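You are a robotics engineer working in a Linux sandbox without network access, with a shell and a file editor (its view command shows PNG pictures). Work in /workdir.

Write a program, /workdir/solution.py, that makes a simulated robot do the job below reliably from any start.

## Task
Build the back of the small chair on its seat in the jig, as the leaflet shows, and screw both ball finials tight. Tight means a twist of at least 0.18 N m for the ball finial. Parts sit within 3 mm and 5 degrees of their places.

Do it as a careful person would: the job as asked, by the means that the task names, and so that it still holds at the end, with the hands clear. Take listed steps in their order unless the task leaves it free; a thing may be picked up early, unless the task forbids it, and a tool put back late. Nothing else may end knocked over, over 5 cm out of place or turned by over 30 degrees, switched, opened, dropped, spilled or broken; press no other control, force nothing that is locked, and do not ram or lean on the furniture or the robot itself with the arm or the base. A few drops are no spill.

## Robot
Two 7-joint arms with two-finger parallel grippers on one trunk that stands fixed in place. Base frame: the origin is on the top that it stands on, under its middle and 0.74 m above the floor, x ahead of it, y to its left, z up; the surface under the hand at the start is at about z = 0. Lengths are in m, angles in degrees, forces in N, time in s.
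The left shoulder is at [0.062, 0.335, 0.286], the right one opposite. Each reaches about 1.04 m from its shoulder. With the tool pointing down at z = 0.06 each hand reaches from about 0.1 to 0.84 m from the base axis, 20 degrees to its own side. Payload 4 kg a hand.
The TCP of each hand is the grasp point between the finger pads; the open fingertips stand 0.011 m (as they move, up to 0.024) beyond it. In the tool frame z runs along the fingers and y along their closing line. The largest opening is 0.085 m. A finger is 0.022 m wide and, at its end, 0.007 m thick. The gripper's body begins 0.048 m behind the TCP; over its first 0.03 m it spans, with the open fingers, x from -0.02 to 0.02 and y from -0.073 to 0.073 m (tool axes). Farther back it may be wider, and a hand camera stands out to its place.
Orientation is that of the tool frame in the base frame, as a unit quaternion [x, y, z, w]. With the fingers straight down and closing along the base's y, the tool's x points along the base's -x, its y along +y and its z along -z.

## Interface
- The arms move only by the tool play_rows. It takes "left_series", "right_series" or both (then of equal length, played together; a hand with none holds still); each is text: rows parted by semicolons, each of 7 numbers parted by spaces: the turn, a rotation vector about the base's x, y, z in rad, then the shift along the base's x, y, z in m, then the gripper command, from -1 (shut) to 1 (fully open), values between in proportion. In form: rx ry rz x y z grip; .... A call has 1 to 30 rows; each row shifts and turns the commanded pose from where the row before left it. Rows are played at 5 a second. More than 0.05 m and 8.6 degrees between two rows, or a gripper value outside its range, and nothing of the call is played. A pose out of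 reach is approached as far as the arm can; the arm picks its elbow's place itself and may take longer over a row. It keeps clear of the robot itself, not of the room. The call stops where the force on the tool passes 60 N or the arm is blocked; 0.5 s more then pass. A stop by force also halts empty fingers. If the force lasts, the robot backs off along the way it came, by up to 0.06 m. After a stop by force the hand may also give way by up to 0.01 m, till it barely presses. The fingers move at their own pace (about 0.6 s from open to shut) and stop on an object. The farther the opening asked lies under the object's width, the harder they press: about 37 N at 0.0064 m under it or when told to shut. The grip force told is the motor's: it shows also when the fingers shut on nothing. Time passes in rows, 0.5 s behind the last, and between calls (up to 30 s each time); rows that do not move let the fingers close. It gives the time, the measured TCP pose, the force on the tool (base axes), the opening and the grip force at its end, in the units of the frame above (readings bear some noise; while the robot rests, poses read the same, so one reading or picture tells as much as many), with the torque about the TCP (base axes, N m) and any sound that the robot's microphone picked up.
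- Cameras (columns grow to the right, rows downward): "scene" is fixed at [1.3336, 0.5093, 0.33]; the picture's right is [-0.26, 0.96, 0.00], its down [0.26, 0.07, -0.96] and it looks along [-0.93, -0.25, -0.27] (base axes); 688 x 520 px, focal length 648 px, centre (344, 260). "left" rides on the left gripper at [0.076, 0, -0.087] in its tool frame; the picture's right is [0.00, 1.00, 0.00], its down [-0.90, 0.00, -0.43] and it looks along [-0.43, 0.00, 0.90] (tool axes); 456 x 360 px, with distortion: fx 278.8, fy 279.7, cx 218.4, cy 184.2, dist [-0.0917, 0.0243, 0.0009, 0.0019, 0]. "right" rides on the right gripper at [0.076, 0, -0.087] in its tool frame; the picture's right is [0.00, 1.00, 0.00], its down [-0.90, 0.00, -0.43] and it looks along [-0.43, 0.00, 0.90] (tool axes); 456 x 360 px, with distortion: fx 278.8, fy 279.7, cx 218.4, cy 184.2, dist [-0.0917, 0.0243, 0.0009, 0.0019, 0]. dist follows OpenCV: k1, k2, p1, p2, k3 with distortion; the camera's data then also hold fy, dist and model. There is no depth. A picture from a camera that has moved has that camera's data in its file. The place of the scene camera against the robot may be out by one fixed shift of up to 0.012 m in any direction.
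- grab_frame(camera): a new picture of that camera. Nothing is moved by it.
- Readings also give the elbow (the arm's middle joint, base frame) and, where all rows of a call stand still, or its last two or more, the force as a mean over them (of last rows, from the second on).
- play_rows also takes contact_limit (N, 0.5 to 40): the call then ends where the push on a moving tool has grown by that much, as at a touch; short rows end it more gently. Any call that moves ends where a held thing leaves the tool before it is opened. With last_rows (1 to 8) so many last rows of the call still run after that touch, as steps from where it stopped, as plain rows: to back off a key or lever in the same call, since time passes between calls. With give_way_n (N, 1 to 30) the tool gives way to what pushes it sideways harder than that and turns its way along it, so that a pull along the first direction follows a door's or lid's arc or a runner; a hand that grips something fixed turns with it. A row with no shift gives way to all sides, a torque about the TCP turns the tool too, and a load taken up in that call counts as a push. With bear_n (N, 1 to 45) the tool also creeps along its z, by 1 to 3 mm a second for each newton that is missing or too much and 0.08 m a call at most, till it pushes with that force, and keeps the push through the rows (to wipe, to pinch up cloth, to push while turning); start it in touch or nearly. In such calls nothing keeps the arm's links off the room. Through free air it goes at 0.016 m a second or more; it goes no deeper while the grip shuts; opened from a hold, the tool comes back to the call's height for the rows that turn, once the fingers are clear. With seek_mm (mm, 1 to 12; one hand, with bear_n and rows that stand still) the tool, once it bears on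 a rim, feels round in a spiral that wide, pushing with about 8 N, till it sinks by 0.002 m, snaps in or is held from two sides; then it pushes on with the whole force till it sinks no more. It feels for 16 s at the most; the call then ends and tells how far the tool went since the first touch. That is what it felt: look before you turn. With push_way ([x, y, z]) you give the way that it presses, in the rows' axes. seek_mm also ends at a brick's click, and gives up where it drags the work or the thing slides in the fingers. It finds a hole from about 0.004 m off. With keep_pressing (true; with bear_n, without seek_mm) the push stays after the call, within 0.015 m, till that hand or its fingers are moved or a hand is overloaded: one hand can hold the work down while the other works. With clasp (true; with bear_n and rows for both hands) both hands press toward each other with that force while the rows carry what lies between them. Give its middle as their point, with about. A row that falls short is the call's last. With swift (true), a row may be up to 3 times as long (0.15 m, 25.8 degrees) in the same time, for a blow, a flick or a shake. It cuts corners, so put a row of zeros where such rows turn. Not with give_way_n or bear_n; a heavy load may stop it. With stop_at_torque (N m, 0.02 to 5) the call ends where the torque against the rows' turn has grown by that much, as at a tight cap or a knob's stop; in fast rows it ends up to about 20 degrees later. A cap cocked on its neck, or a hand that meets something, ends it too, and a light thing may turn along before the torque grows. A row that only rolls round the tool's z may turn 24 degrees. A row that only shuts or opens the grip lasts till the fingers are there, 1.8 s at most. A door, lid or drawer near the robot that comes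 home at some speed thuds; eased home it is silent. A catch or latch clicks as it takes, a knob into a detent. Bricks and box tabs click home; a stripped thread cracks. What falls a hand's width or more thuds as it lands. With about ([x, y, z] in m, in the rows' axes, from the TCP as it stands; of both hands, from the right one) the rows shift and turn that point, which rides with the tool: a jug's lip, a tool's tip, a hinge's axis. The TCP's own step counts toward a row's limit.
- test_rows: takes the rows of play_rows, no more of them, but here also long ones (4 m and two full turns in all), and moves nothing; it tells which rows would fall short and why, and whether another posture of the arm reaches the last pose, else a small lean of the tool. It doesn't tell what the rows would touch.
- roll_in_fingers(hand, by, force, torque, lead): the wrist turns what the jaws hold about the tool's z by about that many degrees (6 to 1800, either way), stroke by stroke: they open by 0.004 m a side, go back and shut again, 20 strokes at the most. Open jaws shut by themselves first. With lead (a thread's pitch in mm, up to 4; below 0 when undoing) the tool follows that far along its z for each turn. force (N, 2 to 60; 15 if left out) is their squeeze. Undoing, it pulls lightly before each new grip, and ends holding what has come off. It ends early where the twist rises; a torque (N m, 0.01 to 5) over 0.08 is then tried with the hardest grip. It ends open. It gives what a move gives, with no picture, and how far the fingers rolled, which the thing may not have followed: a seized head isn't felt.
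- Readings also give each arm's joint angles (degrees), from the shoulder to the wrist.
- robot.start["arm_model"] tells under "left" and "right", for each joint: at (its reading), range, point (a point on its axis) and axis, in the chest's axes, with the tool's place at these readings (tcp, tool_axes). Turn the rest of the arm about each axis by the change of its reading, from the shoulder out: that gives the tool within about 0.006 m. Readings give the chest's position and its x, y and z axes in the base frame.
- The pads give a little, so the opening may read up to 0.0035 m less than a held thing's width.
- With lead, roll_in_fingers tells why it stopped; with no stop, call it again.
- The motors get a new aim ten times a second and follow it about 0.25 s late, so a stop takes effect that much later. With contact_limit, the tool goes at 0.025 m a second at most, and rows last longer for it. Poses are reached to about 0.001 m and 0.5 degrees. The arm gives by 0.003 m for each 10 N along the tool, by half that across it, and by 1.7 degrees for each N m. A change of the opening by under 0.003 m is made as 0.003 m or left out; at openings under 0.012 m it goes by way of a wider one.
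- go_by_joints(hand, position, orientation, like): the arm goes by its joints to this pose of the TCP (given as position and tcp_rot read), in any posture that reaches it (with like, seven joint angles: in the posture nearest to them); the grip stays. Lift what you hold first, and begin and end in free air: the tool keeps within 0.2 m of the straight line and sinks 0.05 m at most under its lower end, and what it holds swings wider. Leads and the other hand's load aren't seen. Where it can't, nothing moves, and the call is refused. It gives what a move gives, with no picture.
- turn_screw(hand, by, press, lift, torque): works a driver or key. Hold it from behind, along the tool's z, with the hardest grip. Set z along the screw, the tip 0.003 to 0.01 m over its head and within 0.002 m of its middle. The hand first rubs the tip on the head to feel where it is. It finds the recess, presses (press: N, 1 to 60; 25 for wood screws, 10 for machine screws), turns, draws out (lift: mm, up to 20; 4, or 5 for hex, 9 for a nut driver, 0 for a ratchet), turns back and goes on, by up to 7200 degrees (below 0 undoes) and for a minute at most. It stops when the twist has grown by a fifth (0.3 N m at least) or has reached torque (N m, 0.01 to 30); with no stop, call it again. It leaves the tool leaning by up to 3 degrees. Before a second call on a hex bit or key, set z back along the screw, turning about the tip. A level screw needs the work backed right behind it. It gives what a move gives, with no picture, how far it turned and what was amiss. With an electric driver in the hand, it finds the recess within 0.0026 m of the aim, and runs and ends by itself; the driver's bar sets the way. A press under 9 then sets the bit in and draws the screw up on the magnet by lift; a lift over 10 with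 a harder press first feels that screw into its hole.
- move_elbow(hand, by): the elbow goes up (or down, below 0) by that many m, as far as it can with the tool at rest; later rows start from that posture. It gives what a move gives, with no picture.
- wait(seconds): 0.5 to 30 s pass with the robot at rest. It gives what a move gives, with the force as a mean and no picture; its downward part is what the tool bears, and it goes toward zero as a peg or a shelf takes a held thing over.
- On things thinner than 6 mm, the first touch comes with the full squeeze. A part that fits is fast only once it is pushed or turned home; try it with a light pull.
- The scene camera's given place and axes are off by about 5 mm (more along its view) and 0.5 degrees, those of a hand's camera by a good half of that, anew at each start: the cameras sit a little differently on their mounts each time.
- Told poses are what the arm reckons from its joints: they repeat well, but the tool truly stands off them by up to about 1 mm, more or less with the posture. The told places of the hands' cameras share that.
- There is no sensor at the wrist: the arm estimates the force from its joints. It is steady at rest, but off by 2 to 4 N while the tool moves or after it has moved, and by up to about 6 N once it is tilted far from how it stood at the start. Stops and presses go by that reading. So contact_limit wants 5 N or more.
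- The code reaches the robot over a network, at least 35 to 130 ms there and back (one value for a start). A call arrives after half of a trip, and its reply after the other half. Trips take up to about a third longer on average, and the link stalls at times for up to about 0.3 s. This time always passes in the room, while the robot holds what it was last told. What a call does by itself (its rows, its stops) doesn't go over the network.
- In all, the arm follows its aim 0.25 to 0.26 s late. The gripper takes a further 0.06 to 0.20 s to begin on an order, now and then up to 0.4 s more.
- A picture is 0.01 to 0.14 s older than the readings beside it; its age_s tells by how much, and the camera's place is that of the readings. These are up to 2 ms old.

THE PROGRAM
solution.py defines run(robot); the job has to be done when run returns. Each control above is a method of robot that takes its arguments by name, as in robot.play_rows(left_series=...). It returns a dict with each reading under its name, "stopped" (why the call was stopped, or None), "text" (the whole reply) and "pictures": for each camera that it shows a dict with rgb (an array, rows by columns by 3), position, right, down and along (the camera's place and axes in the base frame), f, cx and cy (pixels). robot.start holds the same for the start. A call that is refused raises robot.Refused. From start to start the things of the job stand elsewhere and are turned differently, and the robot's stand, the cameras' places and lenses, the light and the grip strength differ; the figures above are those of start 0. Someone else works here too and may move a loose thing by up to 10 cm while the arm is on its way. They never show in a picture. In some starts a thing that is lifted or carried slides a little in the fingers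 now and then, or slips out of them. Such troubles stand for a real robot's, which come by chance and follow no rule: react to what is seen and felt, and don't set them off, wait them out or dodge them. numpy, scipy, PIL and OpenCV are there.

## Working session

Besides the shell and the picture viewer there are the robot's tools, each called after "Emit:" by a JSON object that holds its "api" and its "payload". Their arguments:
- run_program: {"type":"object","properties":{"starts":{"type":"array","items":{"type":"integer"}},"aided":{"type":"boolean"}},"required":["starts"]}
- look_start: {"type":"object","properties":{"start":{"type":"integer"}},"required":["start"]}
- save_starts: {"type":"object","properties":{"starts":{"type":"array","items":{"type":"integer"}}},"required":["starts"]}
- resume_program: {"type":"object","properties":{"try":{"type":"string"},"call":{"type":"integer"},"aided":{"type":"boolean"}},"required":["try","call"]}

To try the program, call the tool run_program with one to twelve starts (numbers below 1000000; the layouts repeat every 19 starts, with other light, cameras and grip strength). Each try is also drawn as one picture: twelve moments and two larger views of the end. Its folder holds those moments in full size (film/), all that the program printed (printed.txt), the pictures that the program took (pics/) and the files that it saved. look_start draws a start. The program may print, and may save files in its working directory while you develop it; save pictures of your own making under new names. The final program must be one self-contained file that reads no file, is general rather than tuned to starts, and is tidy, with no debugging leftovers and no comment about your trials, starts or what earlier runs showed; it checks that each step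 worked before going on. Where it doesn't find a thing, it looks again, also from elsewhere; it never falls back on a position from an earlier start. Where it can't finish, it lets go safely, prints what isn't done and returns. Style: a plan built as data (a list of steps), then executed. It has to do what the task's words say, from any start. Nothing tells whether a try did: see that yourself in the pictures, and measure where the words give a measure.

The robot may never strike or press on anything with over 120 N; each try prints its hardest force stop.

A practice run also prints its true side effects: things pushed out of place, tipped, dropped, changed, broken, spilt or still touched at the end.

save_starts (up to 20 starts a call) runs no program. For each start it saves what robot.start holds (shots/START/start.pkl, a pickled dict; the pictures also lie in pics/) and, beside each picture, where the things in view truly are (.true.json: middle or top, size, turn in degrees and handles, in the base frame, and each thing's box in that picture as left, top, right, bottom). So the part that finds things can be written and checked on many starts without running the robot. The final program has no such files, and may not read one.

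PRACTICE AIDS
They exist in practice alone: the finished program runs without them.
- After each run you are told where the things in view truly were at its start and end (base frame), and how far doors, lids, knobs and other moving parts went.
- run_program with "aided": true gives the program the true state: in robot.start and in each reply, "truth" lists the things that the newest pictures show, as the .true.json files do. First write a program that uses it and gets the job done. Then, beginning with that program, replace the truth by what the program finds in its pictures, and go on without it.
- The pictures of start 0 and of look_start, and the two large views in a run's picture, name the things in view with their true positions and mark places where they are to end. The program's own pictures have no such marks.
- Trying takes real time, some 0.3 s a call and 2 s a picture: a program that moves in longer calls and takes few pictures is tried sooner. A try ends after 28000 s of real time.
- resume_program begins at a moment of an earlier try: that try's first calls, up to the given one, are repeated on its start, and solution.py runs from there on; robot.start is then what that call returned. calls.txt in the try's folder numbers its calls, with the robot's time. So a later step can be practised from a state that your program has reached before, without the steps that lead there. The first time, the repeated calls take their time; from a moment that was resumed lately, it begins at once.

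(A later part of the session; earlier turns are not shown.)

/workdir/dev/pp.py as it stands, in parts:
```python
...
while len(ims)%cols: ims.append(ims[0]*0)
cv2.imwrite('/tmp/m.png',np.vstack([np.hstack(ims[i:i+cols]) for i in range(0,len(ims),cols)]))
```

Emit:
{"api": "run_program", "payload": {"starts": [184,185,186,187,188,189,190,191,192,193,194,195]}}

```text
start 184: the program ran to its end; ended at 1586 s after 821 calls; force stops 0; side effects: none; picture: runs/062_start184/film.png
truly, at the start (base frame, m): chair post middle [0.12, -0.05, 0.123], turned 45.0 degrees; chair post middle [0.17, 0.0, 0.123], turned 45.0 degrees; lower back rail middle [0.581, 0.314, 0.01], turned 128.0 degrees; turned spindle middle [0.144, -0.117, 0.084], turned 45.0 degrees; turned spindle middle [0.175, -0.086, 0.084], turned 45.0 degrees; turned spindle middle [0.206, -0.055, 0.084], turned 45.0 degrees; turned spindle middle [0.238, -0.024, 0.084], turned 45.0 degrees; vase splat middle [0.24, -0.12, 0.084], turned 45.0 degrees; arched crest rail middle [0.635, 0.361, 0.023], turned 136.0 degrees; ball finial middle [0.702, 0.386, 0.013], turned 75.0 degrees; ball finial middle [0.651, 0.433, 0.013], turned 155.0 degrees; leaflet middle [0.407, 0.591, 0.133], turned 54.0 degrees; small chair seat middle [0.431, 0.134, 0.025], turned 45.0 degrees
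truly, at the end (base frame, m): chair post middle [0.276, 0.114, 0.136], turned -46.0 degrees; chair post middle [0.453, 0.291, 0.136], turned 44.0 degrees; lower back rail middle [0.364, 0.202, 0.081], turned 45.0 degrees; turned spindle middle [0.302, 0.14, 0.151], turned 60.0 degrees; turned spindle middle [0.327, 0.165, 0.151], turned 31.0 degrees; turned spindle middle [0.401, 0.239, 0.151], turned 45.0 degrees; turned spindle middle [0.426, 0.265, 0.151], turned 60.0 degrees; vase splat middle [0.364, 0.202, 0.151], turned 45.0 degrees; arched crest rail middle [0.364, 0.202, 0.235], turned -135.0 degrees; ball finial middle [0.276, 0.114, 0.261], turned -20.0 degrees; ball finial middle [0.453, 0.291, 0.261], turned 124.0 degrees; small chair seat middle [0.431, 0.135, 0.025], turned 45.0 degrees
done: find the jig and the parts
done: first post
second post: the post slipped out of the fingers
done: second post
done: lower rail
done: first spindle
done: second spindle
done: third spindle
done: fourth spindle
done: splat
done: crest rail
done: first finial
done: second finial
done: look the back over

start 185: the program ran to its end; ended at 1360 s after 694 calls; force stops 0; side effects: none; picture: runs/062_start185/film.png
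truly, at the start (base frame, m): chair post middle [0.12, -0.05, 0.123], turned 45.0 degrees; chair post middle [0.17, 0.0, 0.123], turned 45.0 degrees; lower back rail middle [0.56, 0.345, 0.01], turned 135.0 degrees; turned spindle middle [0.144, -0.117, 0.084], turned 45.0 degrees; turned spindle middle [0.175, -0.086, 0.084], turned 45.0 degrees; turned spindle middle [0.206, -0.055, 0.084], turned 45.0 degrees; turned spindle middle [0.238, -0.024, 0.084], turned 45.0 degrees; vase splat middle [0.24, -0.12, 0.084], turned 45.0 degrees; arched crest rail middle [0.666, 0.408, 0.023], turned 121.0 degrees; ball finial middle [0.754, 0.502, 0.013], turned -47.0 degrees; ball finial middle [0.698, 0.527, 0.013], turned -95.0 degrees; leaflet middle [0.366, 0.584, 0.133], turned 36.0 degrees; small chair seat middle [0.431, 0.134, 0.025], turned 45.0 degrees
truly, at the end (base frame, m): chair post middle [0.276, 0.113, 0.136], turned 43.0 degrees; chair post middle [0.453, 0.29, 0.136], turned 43.0 degrees; lower back rail middle [0.365, 0.201, 0.081], turned 45.0 degrees; turned spindle middle [0.302, 0.139, 0.151], turned 45.0 degrees; turned spindle middle [0.328, 0.165, 0.151], turned 45.0 degrees; turned spindle middle [0.401, 0.238, 0.151], turned 45.0 degrees; turned spindle middle [0.427, 0.263, 0.151], turned 45.0 degrees; vase splat middle [0.365, 0.201, 0.151], turned 45.0 degrees; arched crest rail middle [0.364, 0.201, 0.235], turned 45.0 degrees; ball finial middle [0.276, 0.113, 0.261], turned -45.0 degrees; ball finial middle [0.452, 0.29, 0.261], turned -10.0 degrees; small chair seat middle [0.431, 0.134, 0.025], turned 45.0 degrees
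done: find the jig and the parts
done: first post
done: second post
done: lower rail
done: first spindle
done: second spindle
done: third spindle
done: fourth spindle
done: splat
done: crest rail
done: first finial
done: second finial
done: look the back over

start 186: the program ran to its end; ended at 1464 s after 730 calls; force stops 0; side effects: none; picture: runs/062_start186/film.png
truly, at the start (base frame, m): chair post middle [0.12, -0.05, 0.123], turned 45.0 degrees; chair post middle [0.17, 0.0, 0.123], turned 45.0 degrees; lower back rail middle [0.574, 0.297, 0.01], turned 137.0 degrees; turned spindle middle [0.144, -0.117, 0.084], turned 45.0 degrees; turned spindle middle [0.175, -0.086, 0.084], turned 45.0 degrees; turned spindle middle [0.206, -0.055, 0.084], turned 45.0 degrees; turned spindle middle [0.238, -0.024, 0.084], turned 45.0 degrees; vase splat middle [0.24, -0.12, 0.084], turned 45.0 degrees; arched crest rail middle [0.648, 0.371, 0.023], turned 148.0 degrees; ball finial middle [0.735, 0.479, 0.013], turned 136.0 degrees; ball finial middle [0.715, 0.417, 0.013], turned 123.0 degrees; leaflet middle [0.467, 0.64, 0.133], turned 36.0 degrees; small chair seat middle [0.431, 0.134, 0.025], turned 45.0 degrees
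truly, at the end (base frame, m): chair post middle [0.276, 0.112, 0.136], turned 44.0 degrees; chair post middle [0.452, 0.29, 0.136], turned 44.0 degrees; lower back rail middle [0.364, 0.201, 0.081], turned -135.0 degrees; turned spindle middle [0.302, 0.139, 0.151], turned 45.0 degrees; turned spindle middle [0.327, 0.164, 0.151], turned 53.0 degrees; turned spindle middle [0.401, 0.238, 0.151], turned 45.0 degrees; turned spindle middle [0.426, 0.264, 0.151], turned 45.0 degrees; vase splat middle [0.364, 0.201, 0.151], turned 45.0 degrees; arched crest rail middle [0.364, 0.201, 0.235], turned -135.0 degrees; ball finial middle [0.276, 0.112, 0.261], turned 77.0 degrees; ball finial middle [0.451, 0.29, 0.261], turned 129.0 degrees; small chair seat middle [0.431, 0.134, 0.025], turned 45.0 degrees
done: find the jig and the parts
done: first post
done: second post
lower rail: the lower rail is no longer where it was
done: lower rail
done: first spindle
done: second spindle
done: third spindle
done: fourth spindle
done: splat
done: crest rail
done: first finial
done: second finial
done: look the back over

start 187: the program ran to its end; ended at 1260 s after 626 calls; force stops 0; side effects: none; picture: runs/062_start187/film.png
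truly, at the start (base frame, m): chair post middle [0.085, -0.085, 0.123], turned 45.0 degrees; chair post middle [0.134, -0.035, 0.123], turned 45.0 degrees; lower back rail middle [0.581, 0.248, 0.01], turned 135.0 degrees; turned spindle middle [0.109, -0.153, 0.084], turned 45.0 degrees; turned spindle middle [0.14, -0.122, 0.084], turned 45.0 degrees; turned spindle middle [0.171, -0.091, 0.084], turned 45.0 degrees; turned spindle middle [0.202, -0.059, 0.084], turned 45.0 degrees; vase splat middle [0.205, -0.156, 0.084], turned 45.0 degrees; arched crest rail middle [0.578, 0.348, 0.023], turned 145.0 degrees; ball finial middle [0.665, 0.467, 0.013], turned -138.0 degrees; ball finial middle [0.693, 0.338, 0.013], turned 109.0 degrees; small chair seat middle [0.396, 0.099, 0.025], turned 45.0 degrees; leaflet middle [0.371, 0.523, 0.133], turned 47.0 degrees
truly, at the end (base frame, m): chair post middle [0.24, 0.077, 0.136], turned 43.0 degrees; chair post middle [0.417, 0.255, 0.136], turned 44.0 degrees; lower back rail middle [0.329, 0.166, 0.081], turned 45.0 degrees; turned spindle middle [0.267, 0.104, 0.151], turned 30.0 degrees; turned spindle middle [0.292, 0.13, 0.151], turned 45.0 degrees; turned spindle middle [0.365, 0.203, 0.151], turned 45.0 degrees; turned spindle middle [0.391, 0.228, 0.151], turned 30.0 degrees; vase splat middle [0.328, 0.166, 0.151], turned 45.0 degrees; arched crest rail middle [0.329, 0.166, 0.235], turned -135.0 degrees; ball finial middle [0.24, 0.077, 0.261], turned -47.0 degrees; ball finial middle [0.417, 0.255, 0.261], turned 131.0 degrees; small chair seat middle [0.396, 0.099, 0.025], turned 45.0 degrees
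done: find the jig and the parts
done: first post
done: second post
done: lower rail
done: first spindle
done: second spindle
done: third spindle
done: fourth spindle
done: splat
done: crest rail
done: first finial
done: second finial
done: look the back over

start 188: the program ran to its end; ended at 1391 s after 698 calls; force stops 0; side effects: none; picture: runs/062_start188/film.png
truly, at the start (base frame, m): chair post middle [0.085, -0.085, 0.123], turned 45.0 degrees; chair post middle [0.134, -0.035, 0.123], turned 45.0 degrees; lower back rail middle [0.654, 0.347, 0.01], turned 126.0 degrees; turned spindle middle [0.109, -0.153, 0.084], turned 45.0 degrees; turned spindle middle [0.14, -0.122, 0.084], turned 45.0 degrees; turned spindle middle [0.171, -0.091, 0.084], turned 45.0 degrees; turned spindle middle [0.202, -0.059, 0.084], turned 45.0 degrees; vase splat middle [0.205, -0.156, 0.084], turned 45.0 degrees; arched crest rail middle [0.573, 0.289, 0.023], turned 143.0 degrees; ball finial middle [0.467, 0.297, 0.013], turned 52.0 degrees; ball finial middle [0.404, 0.361, 0.013], turned -94.0 degrees; leaflet middle [0.4, 0.615, 0.133], turned 43.0 degrees; small chair seat middle [0.396, 0.099, 0.025], turned 45.0 degrees
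truly, at the end (base frame, m): chair post middle [0.24, 0.078, 0.136], turned 43.0 degrees; chair post middle [0.417, 0.254, 0.136], turned 44.0 degrees; lower back rail middle [0.329, 0.166, 0.081], turned 45.0 degrees; turned spindle middle [0.266, 0.104, 0.151], turned 30.0 degrees; turned spindle middle [0.292, 0.129, 0.151], turned 45.0 degrees; turned spindle middle [0.365, 0.203, 0.151], turned 45.0 degrees; turned spindle middle [0.391, 0.228, 0.151], turned 30.0 degrees; vase splat middle [0.329, 0.166, 0.151], turned 45.0 degrees; arched crest rail middle [0.329, 0.166, 0.235], turned -135.0 degrees; ball finial middle [0.417, 0.254, 0.261], turned 44.0 degrees; ball finial middle [0.24, 0.078, 0.261], turned -30.0 degrees; small chair seat middle [0.396, 0.099, 0.025], turned 45.0 degrees
done: find the jig and the parts
done: first post
done: second post
lower rail: the lower rail is no longer where it was
done: lower rail
done: first spindle
done: second spindle
done: third spindle
done: fourth spindle
done: splat
done: crest rail
done: first finial
done: second finial
done: look the back over

start 189: the program ran to its end; ended at 1775 s after 931 calls; force stops 0; side effects: none; picture: runs/062_start189/film.png
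truly, at the start (base frame, m): chair post middle [0.12, -0.05, 0.123], turned 45.0 degrees; chair post middle [0.17, 0.0, 0.123], turned 45.0 degrees; lower back rail middle [0.599, 0.274, 0.01], turned 136.0 degrees; turned spindle middle [0.144, -0.117, 0.084], turned 45.0 degrees; turned spindle middle [0.175, -0.086, 0.084], turned 45.0 degrees; turned spindle middle [0.206, -0.055, 0.084], turned 45.0 degrees; turned spindle middle [0.238, -0.024, 0.084], turned 45.0 degrees; vase splat middle [0.24, -0.12, 0.084], turned 45.0 degrees; arched crest rail middle [0.636, 0.385, 0.023], turned -29.0 degrees; ball finial middle [0.84, 0.348, 0.013], turned -103.0 degrees; ball finial middle [0.774, 0.441, 0.013], turned -102.0 degrees; leaflet middle [0.395, 0.605, 0.133], turned 38.0 degrees; small chair seat middle [0.431, 0.134, 0.025], turned 45.0 degrees
truly, at the end (base frame, m): chair post middle [0.276, 0.113, 0.136], turned 43.0 degrees; chair post middle [0.452, 0.29, 0.136], turned 43.0 degrees; lower back rail middle [0.365, 0.202, 0.081], turned -135.0 degrees; turned spindle middle [0.302, 0.14, 0.151], turned 45.0 degrees; turned spindle middle [0.328, 0.165, 0.151], turned 45.0 degrees; turned spindle middle [0.401, 0.238, 0.151], turned 45.0 degrees; turned spindle middle [0.427, 0.264, 0.151], turned 45.0 degrees; vase splat middle [0.364, 0.202, 0.151], turned 45.0 degrees; arched crest rail middle [0.364, 0.202, 0.235], turned 45.0 degrees; ball finial middle [0.276, 0.113, 0.261], turned -36.0 degrees; ball finial middle [0.452, 0.29, 0.261], turned 160.0 degrees; small chair seat middle [0.431, 0.134, 0.025], turned 45.0 degrees
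done: find the jig and the parts
done: first post
done: second post
lower rail: the lower rail slipped out of the fingers
lower rail: the lower rail slipped out of the fingers
lower rail: the lower rail slipped out of the fingers
lower rail: the left hand did not arrive: stopped in row 3 (left hand): the held thing left the tool; the commanded pose is now the measured one
done: lower rail
done: first spindle
done: second spindle
done: third spindle
done: fourth spindle
done: splat
done: crest rail
first finial: the left hand did not arrive: stopped in row 11 (left hand): the held thing left the tool; the commanded pose is now the measured one
first finial: the finial slipped out of the fingers
first finial: the finial slipped out of the fingers
done: first finial
done: second finial
done: look the back over

start 190: the program ran to its end; ended at 1775 s after 943 calls; force stops 0; side effects: none; picture: runs/062_start190/film.png
truly, at the start (base frame, m): chair post middle [0.12, -0.05, 0.123], turned 45.0 degrees; chair post middle [0.17, 0.0, 0.123], turned 45.0 degrees; lower back rail middle [0.611, 0.271, 0.01], turned -44.0 degrees; turned spindle middle [0.144, -0.117, 0.084], turned 45.0 degrees; turned spindle middle [0.175, -0.086, 0.084], turned 45.0 degrees; turned spindle middle [0.206, -0.055, 0.084], turned 45.0 degrees; turned spindle middle [0.238, -0.024, 0.084], turned 45.0 degrees; vase splat middle [0.24, -0.12, 0.084], turned 45.0 degrees; arched crest rail middle [0.699, 0.371, 0.023], turned -67.0 degrees; ball finial middle [0.853, 0.418, 0.013], turned -98.0 degrees; ball finial middle [0.391, 0.351, 0.013], turned 32.0 degrees; leaflet middle [0.41, 0.599, 0.133], turned 39.0 degrees; small chair seat middle [0.431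, 0.134, 0.025], turned 45.0 degrees
truly, at the end (base frame, m): chair post middle [0.276, 0.113, 0.136], turned 44.0 degrees; chair post middle [0.452, 0.29, 0.136], turned 44.0 degrees; lower back rail middle [0.364, 0.201, 0.081], turned 45.0 degrees; turned spindle middle [0.302, 0.139, 0.151], turned -10.0 degrees; turned spindle middle [0.327, 0.164, 0.151], turned -177.0 degrees; turned spindle middle [0.401, 0.238, 0.151], turned 30.0 degrees; turned spindle middle [0.426, 0.264, 0.151], turned 82.0 degrees; vase splat middle [0.364, 0.201, 0.151], turned 45.0 degrees; arched crest rail middle [0.364, 0.202, 0.235], turned -135.0 degrees; ball finial middle [0.276, 0.113, 0.261], turned -32.0 degrees; ball finial middle [0.452, 0.29, 0.261], turned -8.0 degrees; small chair seat middle [0.431, 0.134, 0.025], turned 45.0 degrees
done: find the jig and the parts
done: first post
done: second post
done: lower rail
first spindle: the spindle slipped out of the fingers
first spindle: the spindle slipped out of the fingers
done: first spindle
done: second spindle
third spindle: the spindle slipped out of the fingers
done: third spindle
fourth spindle: the spindle slipped out of the fingers
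done: fourth spindle
done: splat
done: crest rail
done: first finial
done: second finial
done: look the back over

start 191: the program ran to its end; ended at 1234 s after 626 calls; force stops 0; side effects: none; picture: runs/062_start191/film.png
truly, at the start (base frame, m): chair post middle [0.12, -0.049, 0.123], turned 45.0 degrees; chair post middle [0.17, 0.0, 0.123], turned 45.0 degrees; lower back rail middle [0.599, 0.276, 0.01], turned 137.0 degrees; turned spindle middle [0.144, -0.117, 0.084], turned 45.0 degrees; turned spindle middle [0.175, -0.086, 0.084], turned 45.0 degrees; turned spindle middle [0.206, -0.055, 0.084], turned 45.0 degrees; turned spindle middle [0.238, -0.024, 0.084], turned 45.0 degrees; vase splat middle [0.24, -0.12, 0.084], turned 45.0 degrees; arched crest rail middle [0.649, 0.338, 0.023], turned 129.0 degrees; ball finial middle [0.812, 0.437, 0.013], turned 10.0 degrees; ball finial middle [0.624, 0.458, 0.013], turned 114.0 degrees; small chair seat middle [0.431, 0.134, 0.025], turned 45.0 degrees; leaflet middle [0.324, 0.582, 0.133], turned 45.0 degrees
truly, at the end (base frame, m): chair post middle [0.276, 0.113, 0.136], turned 43.0 degrees; chair post middle [0.453, 0.29, 0.136], turned 43.0 degrees; lower back rail middle [0.364, 0.201, 0.081], turned -135.0 degrees; turned spindle middle [0.302, 0.139, 0.151], turned 47.0 degrees; turned spindle middle [0.328, 0.165, 0.151], turned 44.0 degrees; turned spindle middle [0.401, 0.238, 0.151], turned 46.0 degrees; turned spindle middle [0.426, 0.264, 0.151], turned 46.0 degrees; vase splat middle [0.364, 0.201, 0.151], turned 45.0 degrees; arched crest rail middle [0.364, 0.201, 0.235], turned 45.0 degrees; ball finial middle [0.276, 0.113, 0.261], turned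 -27.0 degrees; ball finial middle [0.453, 0.29, 0.261], turned 119.0 degrees; small chair seat middle [0.431, 0.134, 0.025], turned 45.0 degrees
done: find the jig and the parts
done: first post
done: second post
done: lower rail
done: first spindle
done: second spindle
done: third spindle
done: fourth spindle
done: splat
done: crest rail
done: first finial
done: second finial
done: look the back over

start 192: the program ran to its end; ended at 1422 s after 746 calls; force stops 0; side effects: none; picture: runs/062_start192/film.png
truly, at the start (base frame, m): chair post middle [0.12, -0.05, 0.123], turned 45.0 degrees; chair post middle [0.17, 0.0, 0.123], turned 45.0 degrees; lower back rail middle [0.609, 0.279, 0.01], turned 137.0 degrees; turned spindle middle [0.144, -0.117, 0.084], turned 45.0 degrees; turned spindle middle [0.175, -0.086, 0.084], turned 45.0 degrees; turned spindle middle [0.206, -0.055, 0.084], turned 45.0 degrees; turned spindle middle [0.238, -0.024, 0.084], turned 45.0 degrees; vase splat middle [0.24, -0.12, 0.084], turned 45.0 degrees; arched crest rail middle [0.63, 0.374, 0.023], turned -38.0 degrees; ball finial middle [0.719, 0.418, 0.013], turned 37.0 degrees; ball finial middle [0.664, 0.483, 0.013], turned -148.0 degrees; small chair seat middle [0.431, 0.134, 0.025], turned 45.0 degrees; leaflet middle [0.414, 0.607, 0.133], turned 55.0 degrees
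truly, at the end (base frame, m): chair post middle [0.276, 0.113, 0.136], turned 44.0 degrees; chair post middle [0.453, 0.29, 0.136], turned 43.0 degrees; lower back rail middle [0.364, 0.201, 0.081], turned -135.0 degrees; turned spindle middle [0.302, 0.139, 0.151], turned 45.0 degrees; turned spindle middle [0.327, 0.165, 0.151], turned 45.0 degrees; turned spindle middle [0.401, 0.238, 0.151], turned 45.0 degrees; turned spindle middle [0.426, 0.263, 0.151], turned 45.0 degrees; vase splat middle [0.364, 0.202, 0.151], turned 45.0 degrees; arched crest rail middle [0.364, 0.201, 0.235], turned 45.0 degrees; ball finial middle [0.276, 0.113, 0.261], turned -174.0 degrees; ball finial middle [0.453, 0.29, 0.261], turned -142.0 degrees; small chair seat middle [0.431, 0.134, 0.025], turned 45.0 degrees
done: find the jig and the parts
done: first post
done: second post
done: lower rail
done: first spindle
done: second spindle
done: third spindle
done: fourth spindle
done: splat
done: crest rail
first finial: the finial is no longer where it was
first finial: the finial slipped out of the fingers
done: first finial
second finial: the finial slipped out of the fingers
done: second finial
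done: look the back over

start 193: the program ran to its end; ended at 1204 s after 587 calls; force stops 0; side effects: none; picture: runs/062_start193/film.png
truly, at the start (base frame, m): chair post middle [0.12, -0.05, 0.123], turned 45.0 degrees; chair post middle [0.17, 0.0, 0.123], turned 45.0 degrees; lower back rail middle [0.601, 0.3, 0.01], turned 132.0 degrees; turned spindle middle [0.144, -0.117, 0.084], turned 45.0 degrees; turned spindle middle [0.175, -0.086, 0.084], turned 45.0 degrees; turned spindle middle [0.206, -0.055, 0.084], turned 45.0 degrees; turned spindle middle [0.238, -0.024, 0.084], turned 45.0 degrees; vase splat middle [0.24, -0.12, 0.084], turned 45.0 degrees; arched crest rail middle [0.664, 0.336, 0.023], turned 139.0 degrees; ball finial middle [0.64, 0.457, 0.013], turned 57.0 degrees; ball finial middle [0.829, 0.41, 0.013], turned -98.0 degrees; leaflet middle [0.39, 0.497, 0.133], turned 48.0 degrees; small chair seat middle [0.431, 0.134, 0.025], turned 45.0 degrees
truly, at the end (base frame, m): chair post middle [0.276, 0.113, 0.136], turned 43.0 degrees; chair post middle [0.453, 0.29, 0.136], turned 43.0 degrees; lower back rail middle [0.365, 0.202, 0.081], turned 45.0 degrees; turned spindle middle [0.302, 0.139, 0.151], turned 41.0 degrees; turned spindle middle [0.328, 0.165, 0.151], turned 44.0 degrees; turned spindle middle [0.401, 0.238, 0.151], turned 46.0 degrees; turned spindle middle [0.427, 0.264, 0.151], turned 46.0 degrees; vase splat middle [0.365, 0.202, 0.151], turned 45.0 degrees; arched crest rail middle [0.364, 0.201, 0.235], turned -135.0 degrees; ball finial middle [0.453, 0.29, 0.261], turned 22.0 degrees; ball finial middle [0.276, 0.113, 0.261], turned -29.0 degrees; small chair seat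 middle [0.432, 0.134, 0.025], turned 45.0 degrees
done: find the jig and the parts
done: first post
done: second post
done: lower rail
done: first spindle
done: second spindle
done: third spindle
done: fourth spindle
done: splat
done: crest rail
done: first finial
done: second finial
done: look the back over

start 194: the program ran to its end; ended at 1367 s after 699 calls; force stops 0; side effects: none; picture: runs/062_start194/film.png
truly, at the start (base frame, m): chair post middle [0.12, -0.05, 0.123], turned 45.0 degrees; chair post middle [0.17, 0.0, 0.123], turned 45.0 degrees; lower back rail middle [0.564, 0.385, 0.01], turned 151.0 degrees; turned spindle middle [0.144, -0.117, 0.084], turned 45.0 degrees; turned spindle middle [0.175, -0.086, 0.084], turned 45.0 degrees; turned spindle middle [0.206, -0.055, 0.084], turned 45.0 degrees; turned spindle middle [0.238, -0.024, 0.084], turned 45.0 degrees; vase splat middle [0.24, -0.12, 0.084], turned 45.0 degrees; arched crest rail middle [0.823, 0.374, 0.023], turned -137.0 degrees; ball finial middle [0.694, 0.41, 0.013], turned 139.0 degrees; ball finial middle [0.547, 0.555, 0.013], turned -29.0 degrees; leaflet middle [0.347, 0.597, 0.133], turned 47.0 degrees; small chair seat middle [0.431, 0.134, 0.025], turned 45.0 degrees
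truly, at the end (base frame, m): chair post middle [0.276, 0.113, 0.136], turned 43.0 degrees; chair post middle [0.453, 0.29, 0.136], turned 43.0 degrees; lower back rail middle [0.364, 0.202, 0.081], turned -135.0 degrees; turned spindle middle [0.302, 0.139, 0.151], turned 79.0 degrees; turned spindle middle [0.327, 0.165, 0.151], turned 45.0 degrees; turned spindle middle [0.401, 0.238, 0.151], turned 30.0 degrees; turned spindle middle [0.427, 0.264, 0.151], turned 75.0 degrees; vase splat middle [0.364, 0.202, 0.151], turned 45.0 degrees; arched crest rail middle [0.364, 0.202, 0.235], turned -135.0 degrees; ball finial middle [0.453, 0.29, 0.261], turned 122.0 degrees; ball finial middle [0.276, 0.113, 0.261], turned -32.0 degrees; small chair seat middle [0.431, 0.134, 0.025], turned 45.0 degrees
done: find the jig and the parts
done: first post
done: second post
done: lower rail
done: first spindle
second spindle: the spindle slipped out of the fingers
done: second spindle
done: third spindle
done: fourth spindle
splat: the splat slipped out of the fingers
done: splat
done: crest rail
done: first finial
done: second finial
done: look the back over

start 195: the program ran to its end; ended at 1402 s after 718 calls; force stops 0; side effects: none; picture: runs/062_start195/film.png
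truly, at the start (base frame, m): chair post middle [0.049, -0.12, 0.123], turned 45.0 degrees; chair post middle [0.099, -0.071, 0.123], turned 45.0 degrees; lower back rail middle [0.514, 0.211, 0.01], turned 136.0 degrees; turned spindle middle [0.073, -0.188, 0.084], turned 45.0 degrees; turned spindle middle [0.105, -0.157, 0.084], turned 45.0 degrees; turned spindle middle [0.136, -0.126, 0.084], turned 45.0 degrees; turned spindle middle [0.167, -0.095, 0.084], turned 45.0 degrees; vase splat middle [0.17, -0.191, 0.084], turned 45.0 degrees; arched crest rail middle [0.566, 0.251, 0.023], turned 139.0 degrees; ball finial middle [0.63, 0.368, 0.013], turned -116.0 degrees; ball finial middle [0.606, 0.303, 0.013], turned 65.0 degrees; leaflet middle [0.381, 0.546, 0.133], turned 57.0 degrees; small chair seat middle [0.361, 0.064, 0.025], turned 45.0 degrees
truly, at the end (base frame, m): chair post middle [0.205, 0.043, 0.136], turned 43.0 degrees; chair post middle [0.382, 0.219, 0.136], turned 44.0 degrees; lower back rail middle [0.294, 0.131, 0.081], turned -135.0 degrees; turned spindle middle [0.231, 0.069, 0.151], turned 39.0 degrees; turned spindle middle [0.257, 0.094, 0.151], turned 45.0 degrees; turned spindle middle [0.33, 0.168, 0.151], turned 89.0 degrees; turned spindle middle [0.356, 0.193, 0.151], turned 46.0 degrees; vase splat middle [0.294, 0.131, 0.151], turned 45.0 degrees; arched crest rail middle [0.294, 0.131, 0.235], turned -135.0 degrees; ball finial middle [0.205, 0.043, 0.261], turned -64.0 degrees; ball finial middle [0.382, 0.22, 0.261], turned -9.0 degrees; small chair seat middle [0.361, 0.064, 0.025], turned 45.0 degrees
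done: find the jig and the parts
done: first post
done: second post
done: lower rail
done: first spindle
second spindle: the spindle slipped out of the fingers
done: second spindle
done: third spindle
fourth spindle: the spindle finds nothing to bear on
done: fourth spindle
done: splat
done: crest rail
done: first finial
done: second finial
done: look the back over
```

```bash
cd /workdir; cmp solution.py runs/062_start184/solution.py && echo same; ls runs/062_start189 runs/062_start189/film; grep -n -A3 roll_in_fingers runs/062_start189/calls.txt | cut -c1-330 | head -40
```

```text
same
runs/062_start189:
calls.txt
film
film.png
pics
printed.txt
solution.py

runs/062_start189/film:
00_0s.png
01_37s.png
02_115s.png
03_164s.png
04_227s.png
05_377s.png
06_549s.png
07_841s.png
08_983s.png
09_1150s.png
10_1476s.png
11_1775s.png
819:819 1341.3 s roll_in_fingers
820:820 1401.7 s roll_in_fingers
821:821 1455.1 s roll_in_fingers
822-822 1456.2 s play_rows
823-823 1457.3 s play_rows
824-824 1458.5 s play_rows
--
896:896 1616.6 s roll_in_fingers
897:897 1687.9 s roll_in_fingers
898:898 1727.7 s roll_in_fingers
899-899 1728.8 s play_rows
900-900 1729.8 s play_rows
901-901 1730.9 s play_rows
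```

View /workdir/runs/062_start189/film.png

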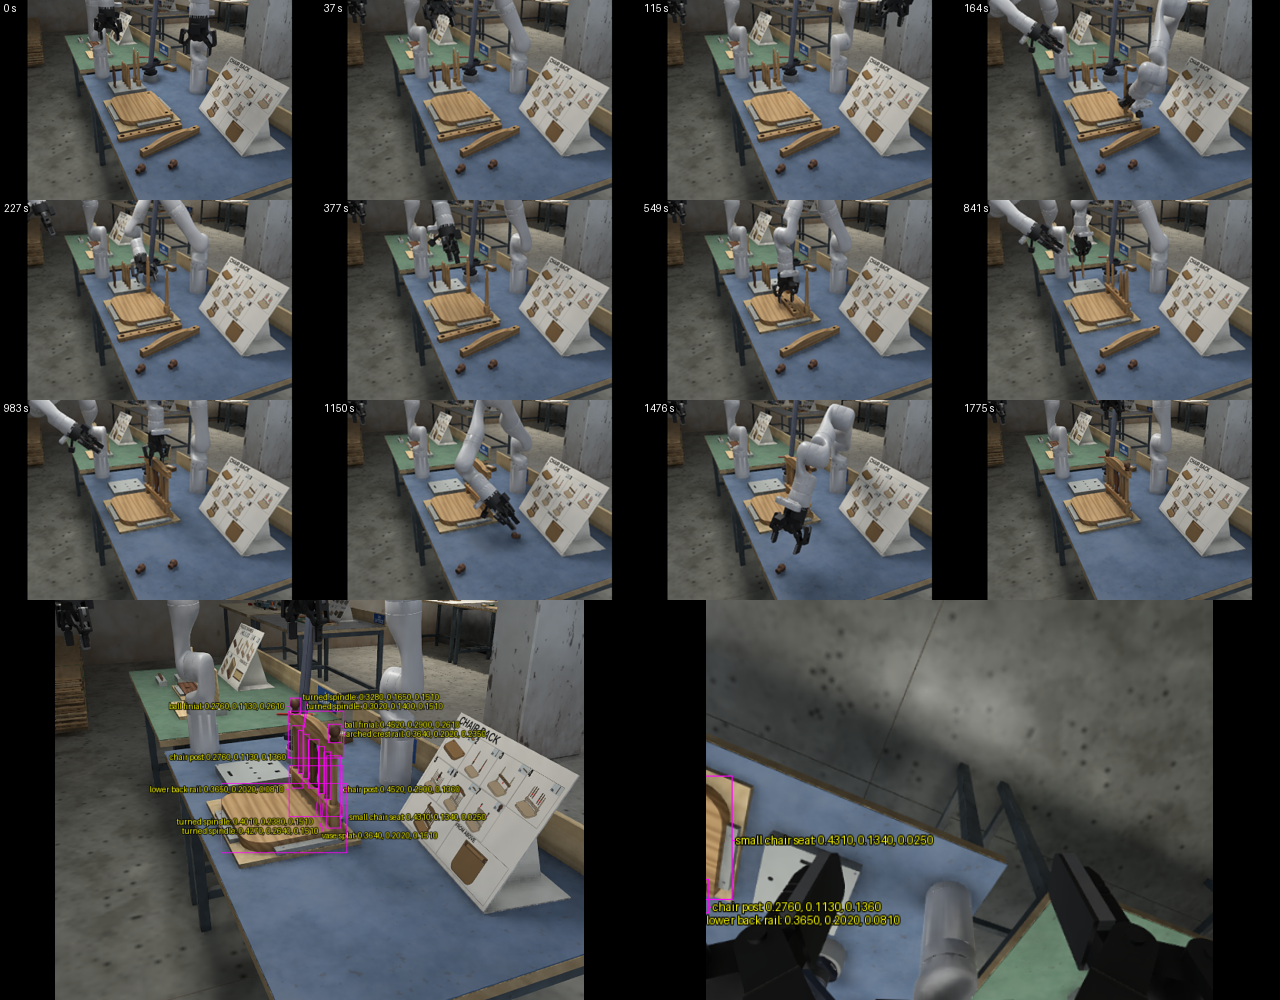

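```bash
cd /workdir; python3 - <<'EOF'
import cv2,glob,numpy as np
ims=[]
for s in range(184,196):
    f=sorted(glob.glob(f'runs/062_start{s}/film/*.png'))[-1]
    im=cv2.imread(f); h,w=im.shape[:2]
    im=im[int(.1*h):int(.75*h),int(.2*w):int(.75*w)]
    im=cv2.resize(im,(400,360),interpolation=cv2.INTER_CUBIC); cv2.putText(im,str(s),(5,25),0,.8,(0,255,255),2); ims.append(im)
cv2.imwrite('/tmp/m.png',np.vstack([np.hstack(ims[i:i+4]) for i in (0,4,8)]))
EOF
for s in $(seq 184 195); do echo -n "$s slips: "; grep -c -E "slipped|left the tool" runs/062_start$s/printed.txt; done; cat runs/062_start18[4-9]/printed.txt runs/062_start19[0-5]/printed.txt | grep -c -E "slipped|left the tool"; grep -n "#" solution.py | cut -c1-150
```

```text
184 slips: 1
185 slips: 0
186 slips: 0
187 slips: 0
188 slips: 0
189 slips: 7
190 slips: 4
191 slips: 0
192 slips: 2
193 slips: 0
194 slips: 2
195 slips: 1
17
33:# ---------------------------------------------------------------------------------- poses
120:# --------------------------------------------------------------------------------- shapes
245:# A grip: a point on the part's middle line (mm), the closing line, the width there (mm), a cost.
262:        self.beds = faces[(plumb @ faces[:, :3].T + faces[:, 3]).max(1) < 1e-5, :3]  # the sides it can lie on
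307:# The jig with the seat in it. Its x runs along the chair's back, its y from the front to the back.
329:BACKBOARD = Solid([box((-680, 680), (-8, 70), (0, 110))], spacing=25)  # along the table's rear edge
330:COLUMN = Solid([turned((0, 48), (350, 48), sides=10)], spacing=15)  # the foot of an arm
331:UPPER_ARM = Solid([turned((220, 72), (700, 72), sides=10)], spacing=15)  # as wide as the other arm keeps of it
335:UNKNOWN = Solid([box((-2000, 2000), (-2000, 2000), (0, 270))], spacing=4000)  # before the first look
338:# Points on the edges of the open pads in the tool frame, and the ways from their dark to their bright sides.
367:# ---------------------------------------------------------------------------------- sight
369:CAMERA = frame(Y, (-0.43, 0, 0.903), (0.076, 0, -0.0865))  # in the tool frame
474:        if len(solid.creases):  # a lit face doesn't show against other wood
561:# ---------------------------------------------------------------------------------- hands
564:SAG = 0.03  # how far a part may slide down in the fingers without touching anything on its way
565:PITCH = 1.0  # of the studs' thread, in mm
566:FIRM, PROOF = 0.3, 0.2  # the twist that a finial is given, and the one that it is then tried with, in N m
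853:# -------------------------------------------------------------------------------- finding
985:    if kind is FINIAL:  # it is nearly a ball
1039:# --------------------------------------------------------------------------------- grasps
1041:HOVER = 0.045  # how far over its grasp a hand stops for a last look
1043:# Where on the pads a part is taken (in mm aside of their middle and behind their tips), and the cost of that.
1047:Grasp = namedtuple("Grasp", "pose width cost")  # the tool's pose in the part's frame
1103:        if kind is POST and self.lead:  # only its square block keeps it from rolling out of line with its hole
1197:# ------------------------------------------------------------------------------- the work
1199:# Where a part may be laid down for a new grasp, in mm in the jig's frame.
1203:# Where a part is tried when it misses its hole: in mm across and along the closing line, the likeliest first.
1204:# The second round tries the gaps of the first.
1207:ON_RIM = (0, 5.5)  # where it surely misses
1208:SHALLOW = 0.03  # the holes are no deeper than this; the posts are taller
1209:FINE = 1.5 * MM  # rows this short end a touch before a part slips in the fingers
1217:        self.misses = 0  # how often in a row it was looked for in vain
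1218:        self.stuck = 0  # how often no way was found to move it
1219:        self.fumbles = 0  # how often in a row the hand failed to pick it up
1220:        self.nudges = 0  # how often it was pushed since it was last picked up
1305:    # ------------------------------------------------------------------------ looking
1462:        if kind is FINIAL:  # it hardly shows but in the hand's own camera, which can't tell its distance
1483:    # ----------------------------------------------------------------------- handling
1498:        hand.jaws(max(hold.grasp.width - 10, 0))  # no farther: the fingertips come forward as they close
1541:        if hold.lead and 0.94 < part.pose[2, 2] < 0.999:  # cocked in a hole, it would lift what it stands in
1561:            if part.kind is POST:  # held so near its foot, it doesn't swing when it drags
1575:            if height < -0.5 * hold.lead:  # it went down beside what it is to stand on
1678:                    cornered = max(carry(inverse(self.jig), spot)[0, 1] - 0.25, 0)  # behind the leaflet's front
1722:            if part.stuck > 1:  # what was taken for it may be something else
1842:    # -------------------------------------------------------------------------- steps
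1900:# ------------------------------------------------------------------------------- the plan
1904:# A part's spot is that of its foot in the jig's frame; for a finial, its thread's length follows. All in mm.
```

View /tmp/m.png

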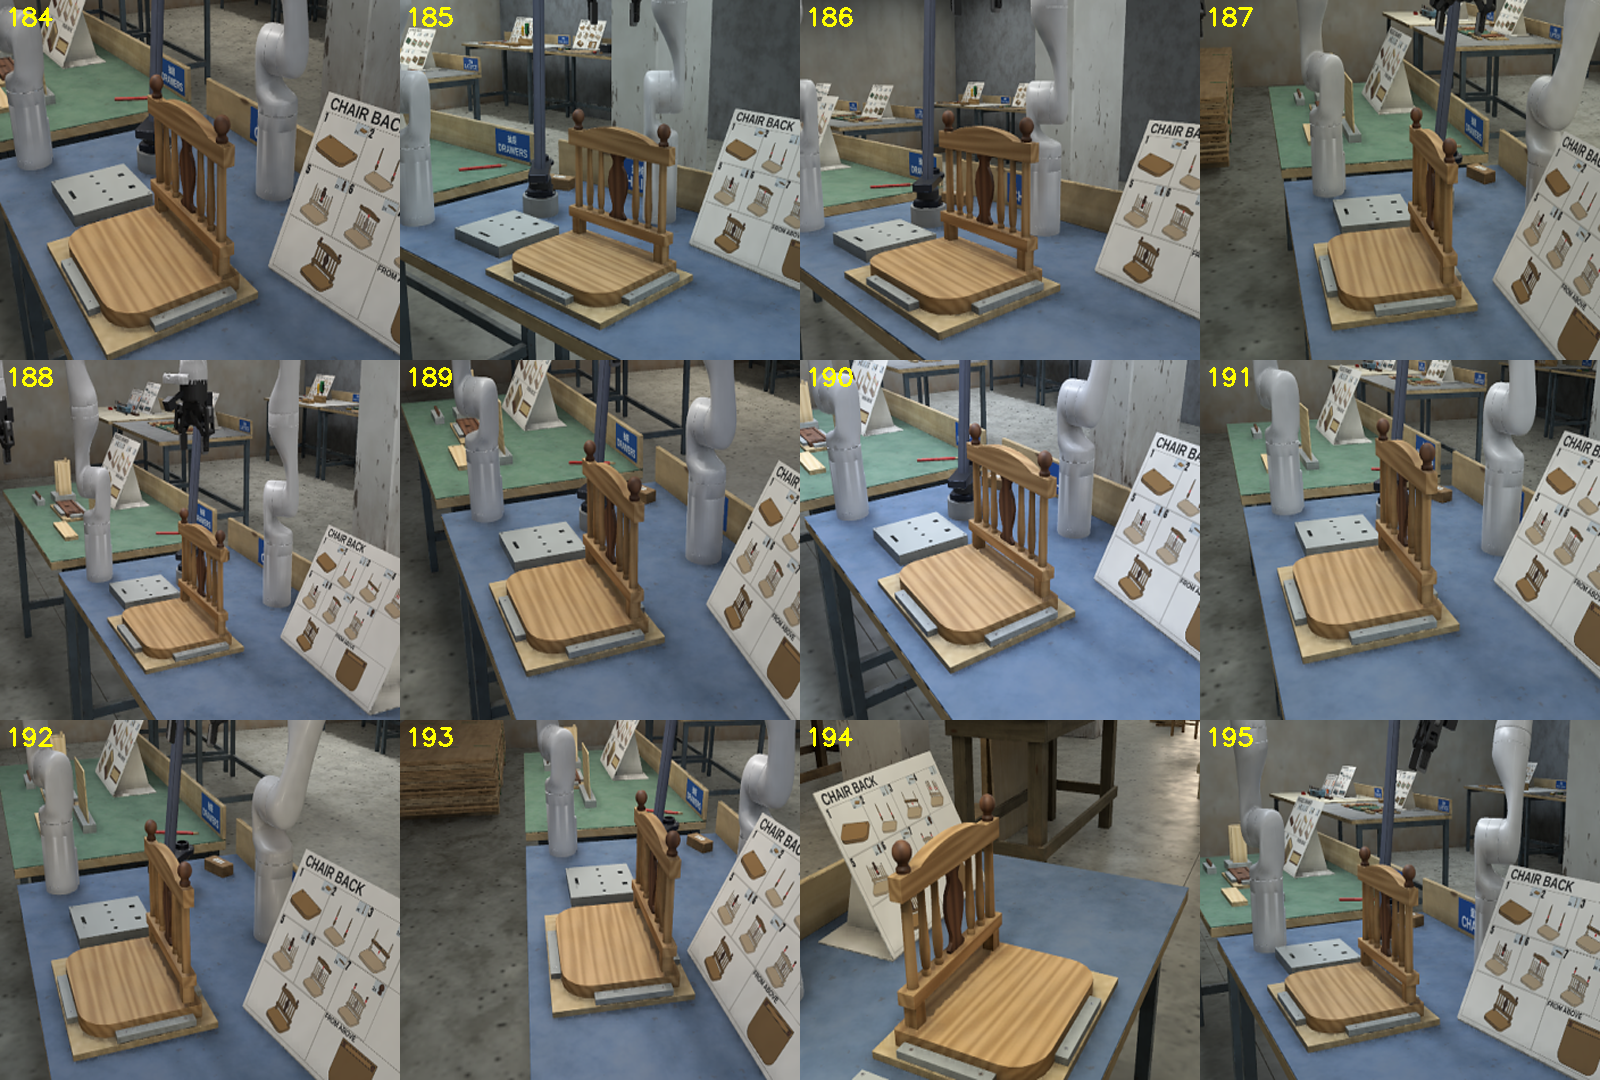

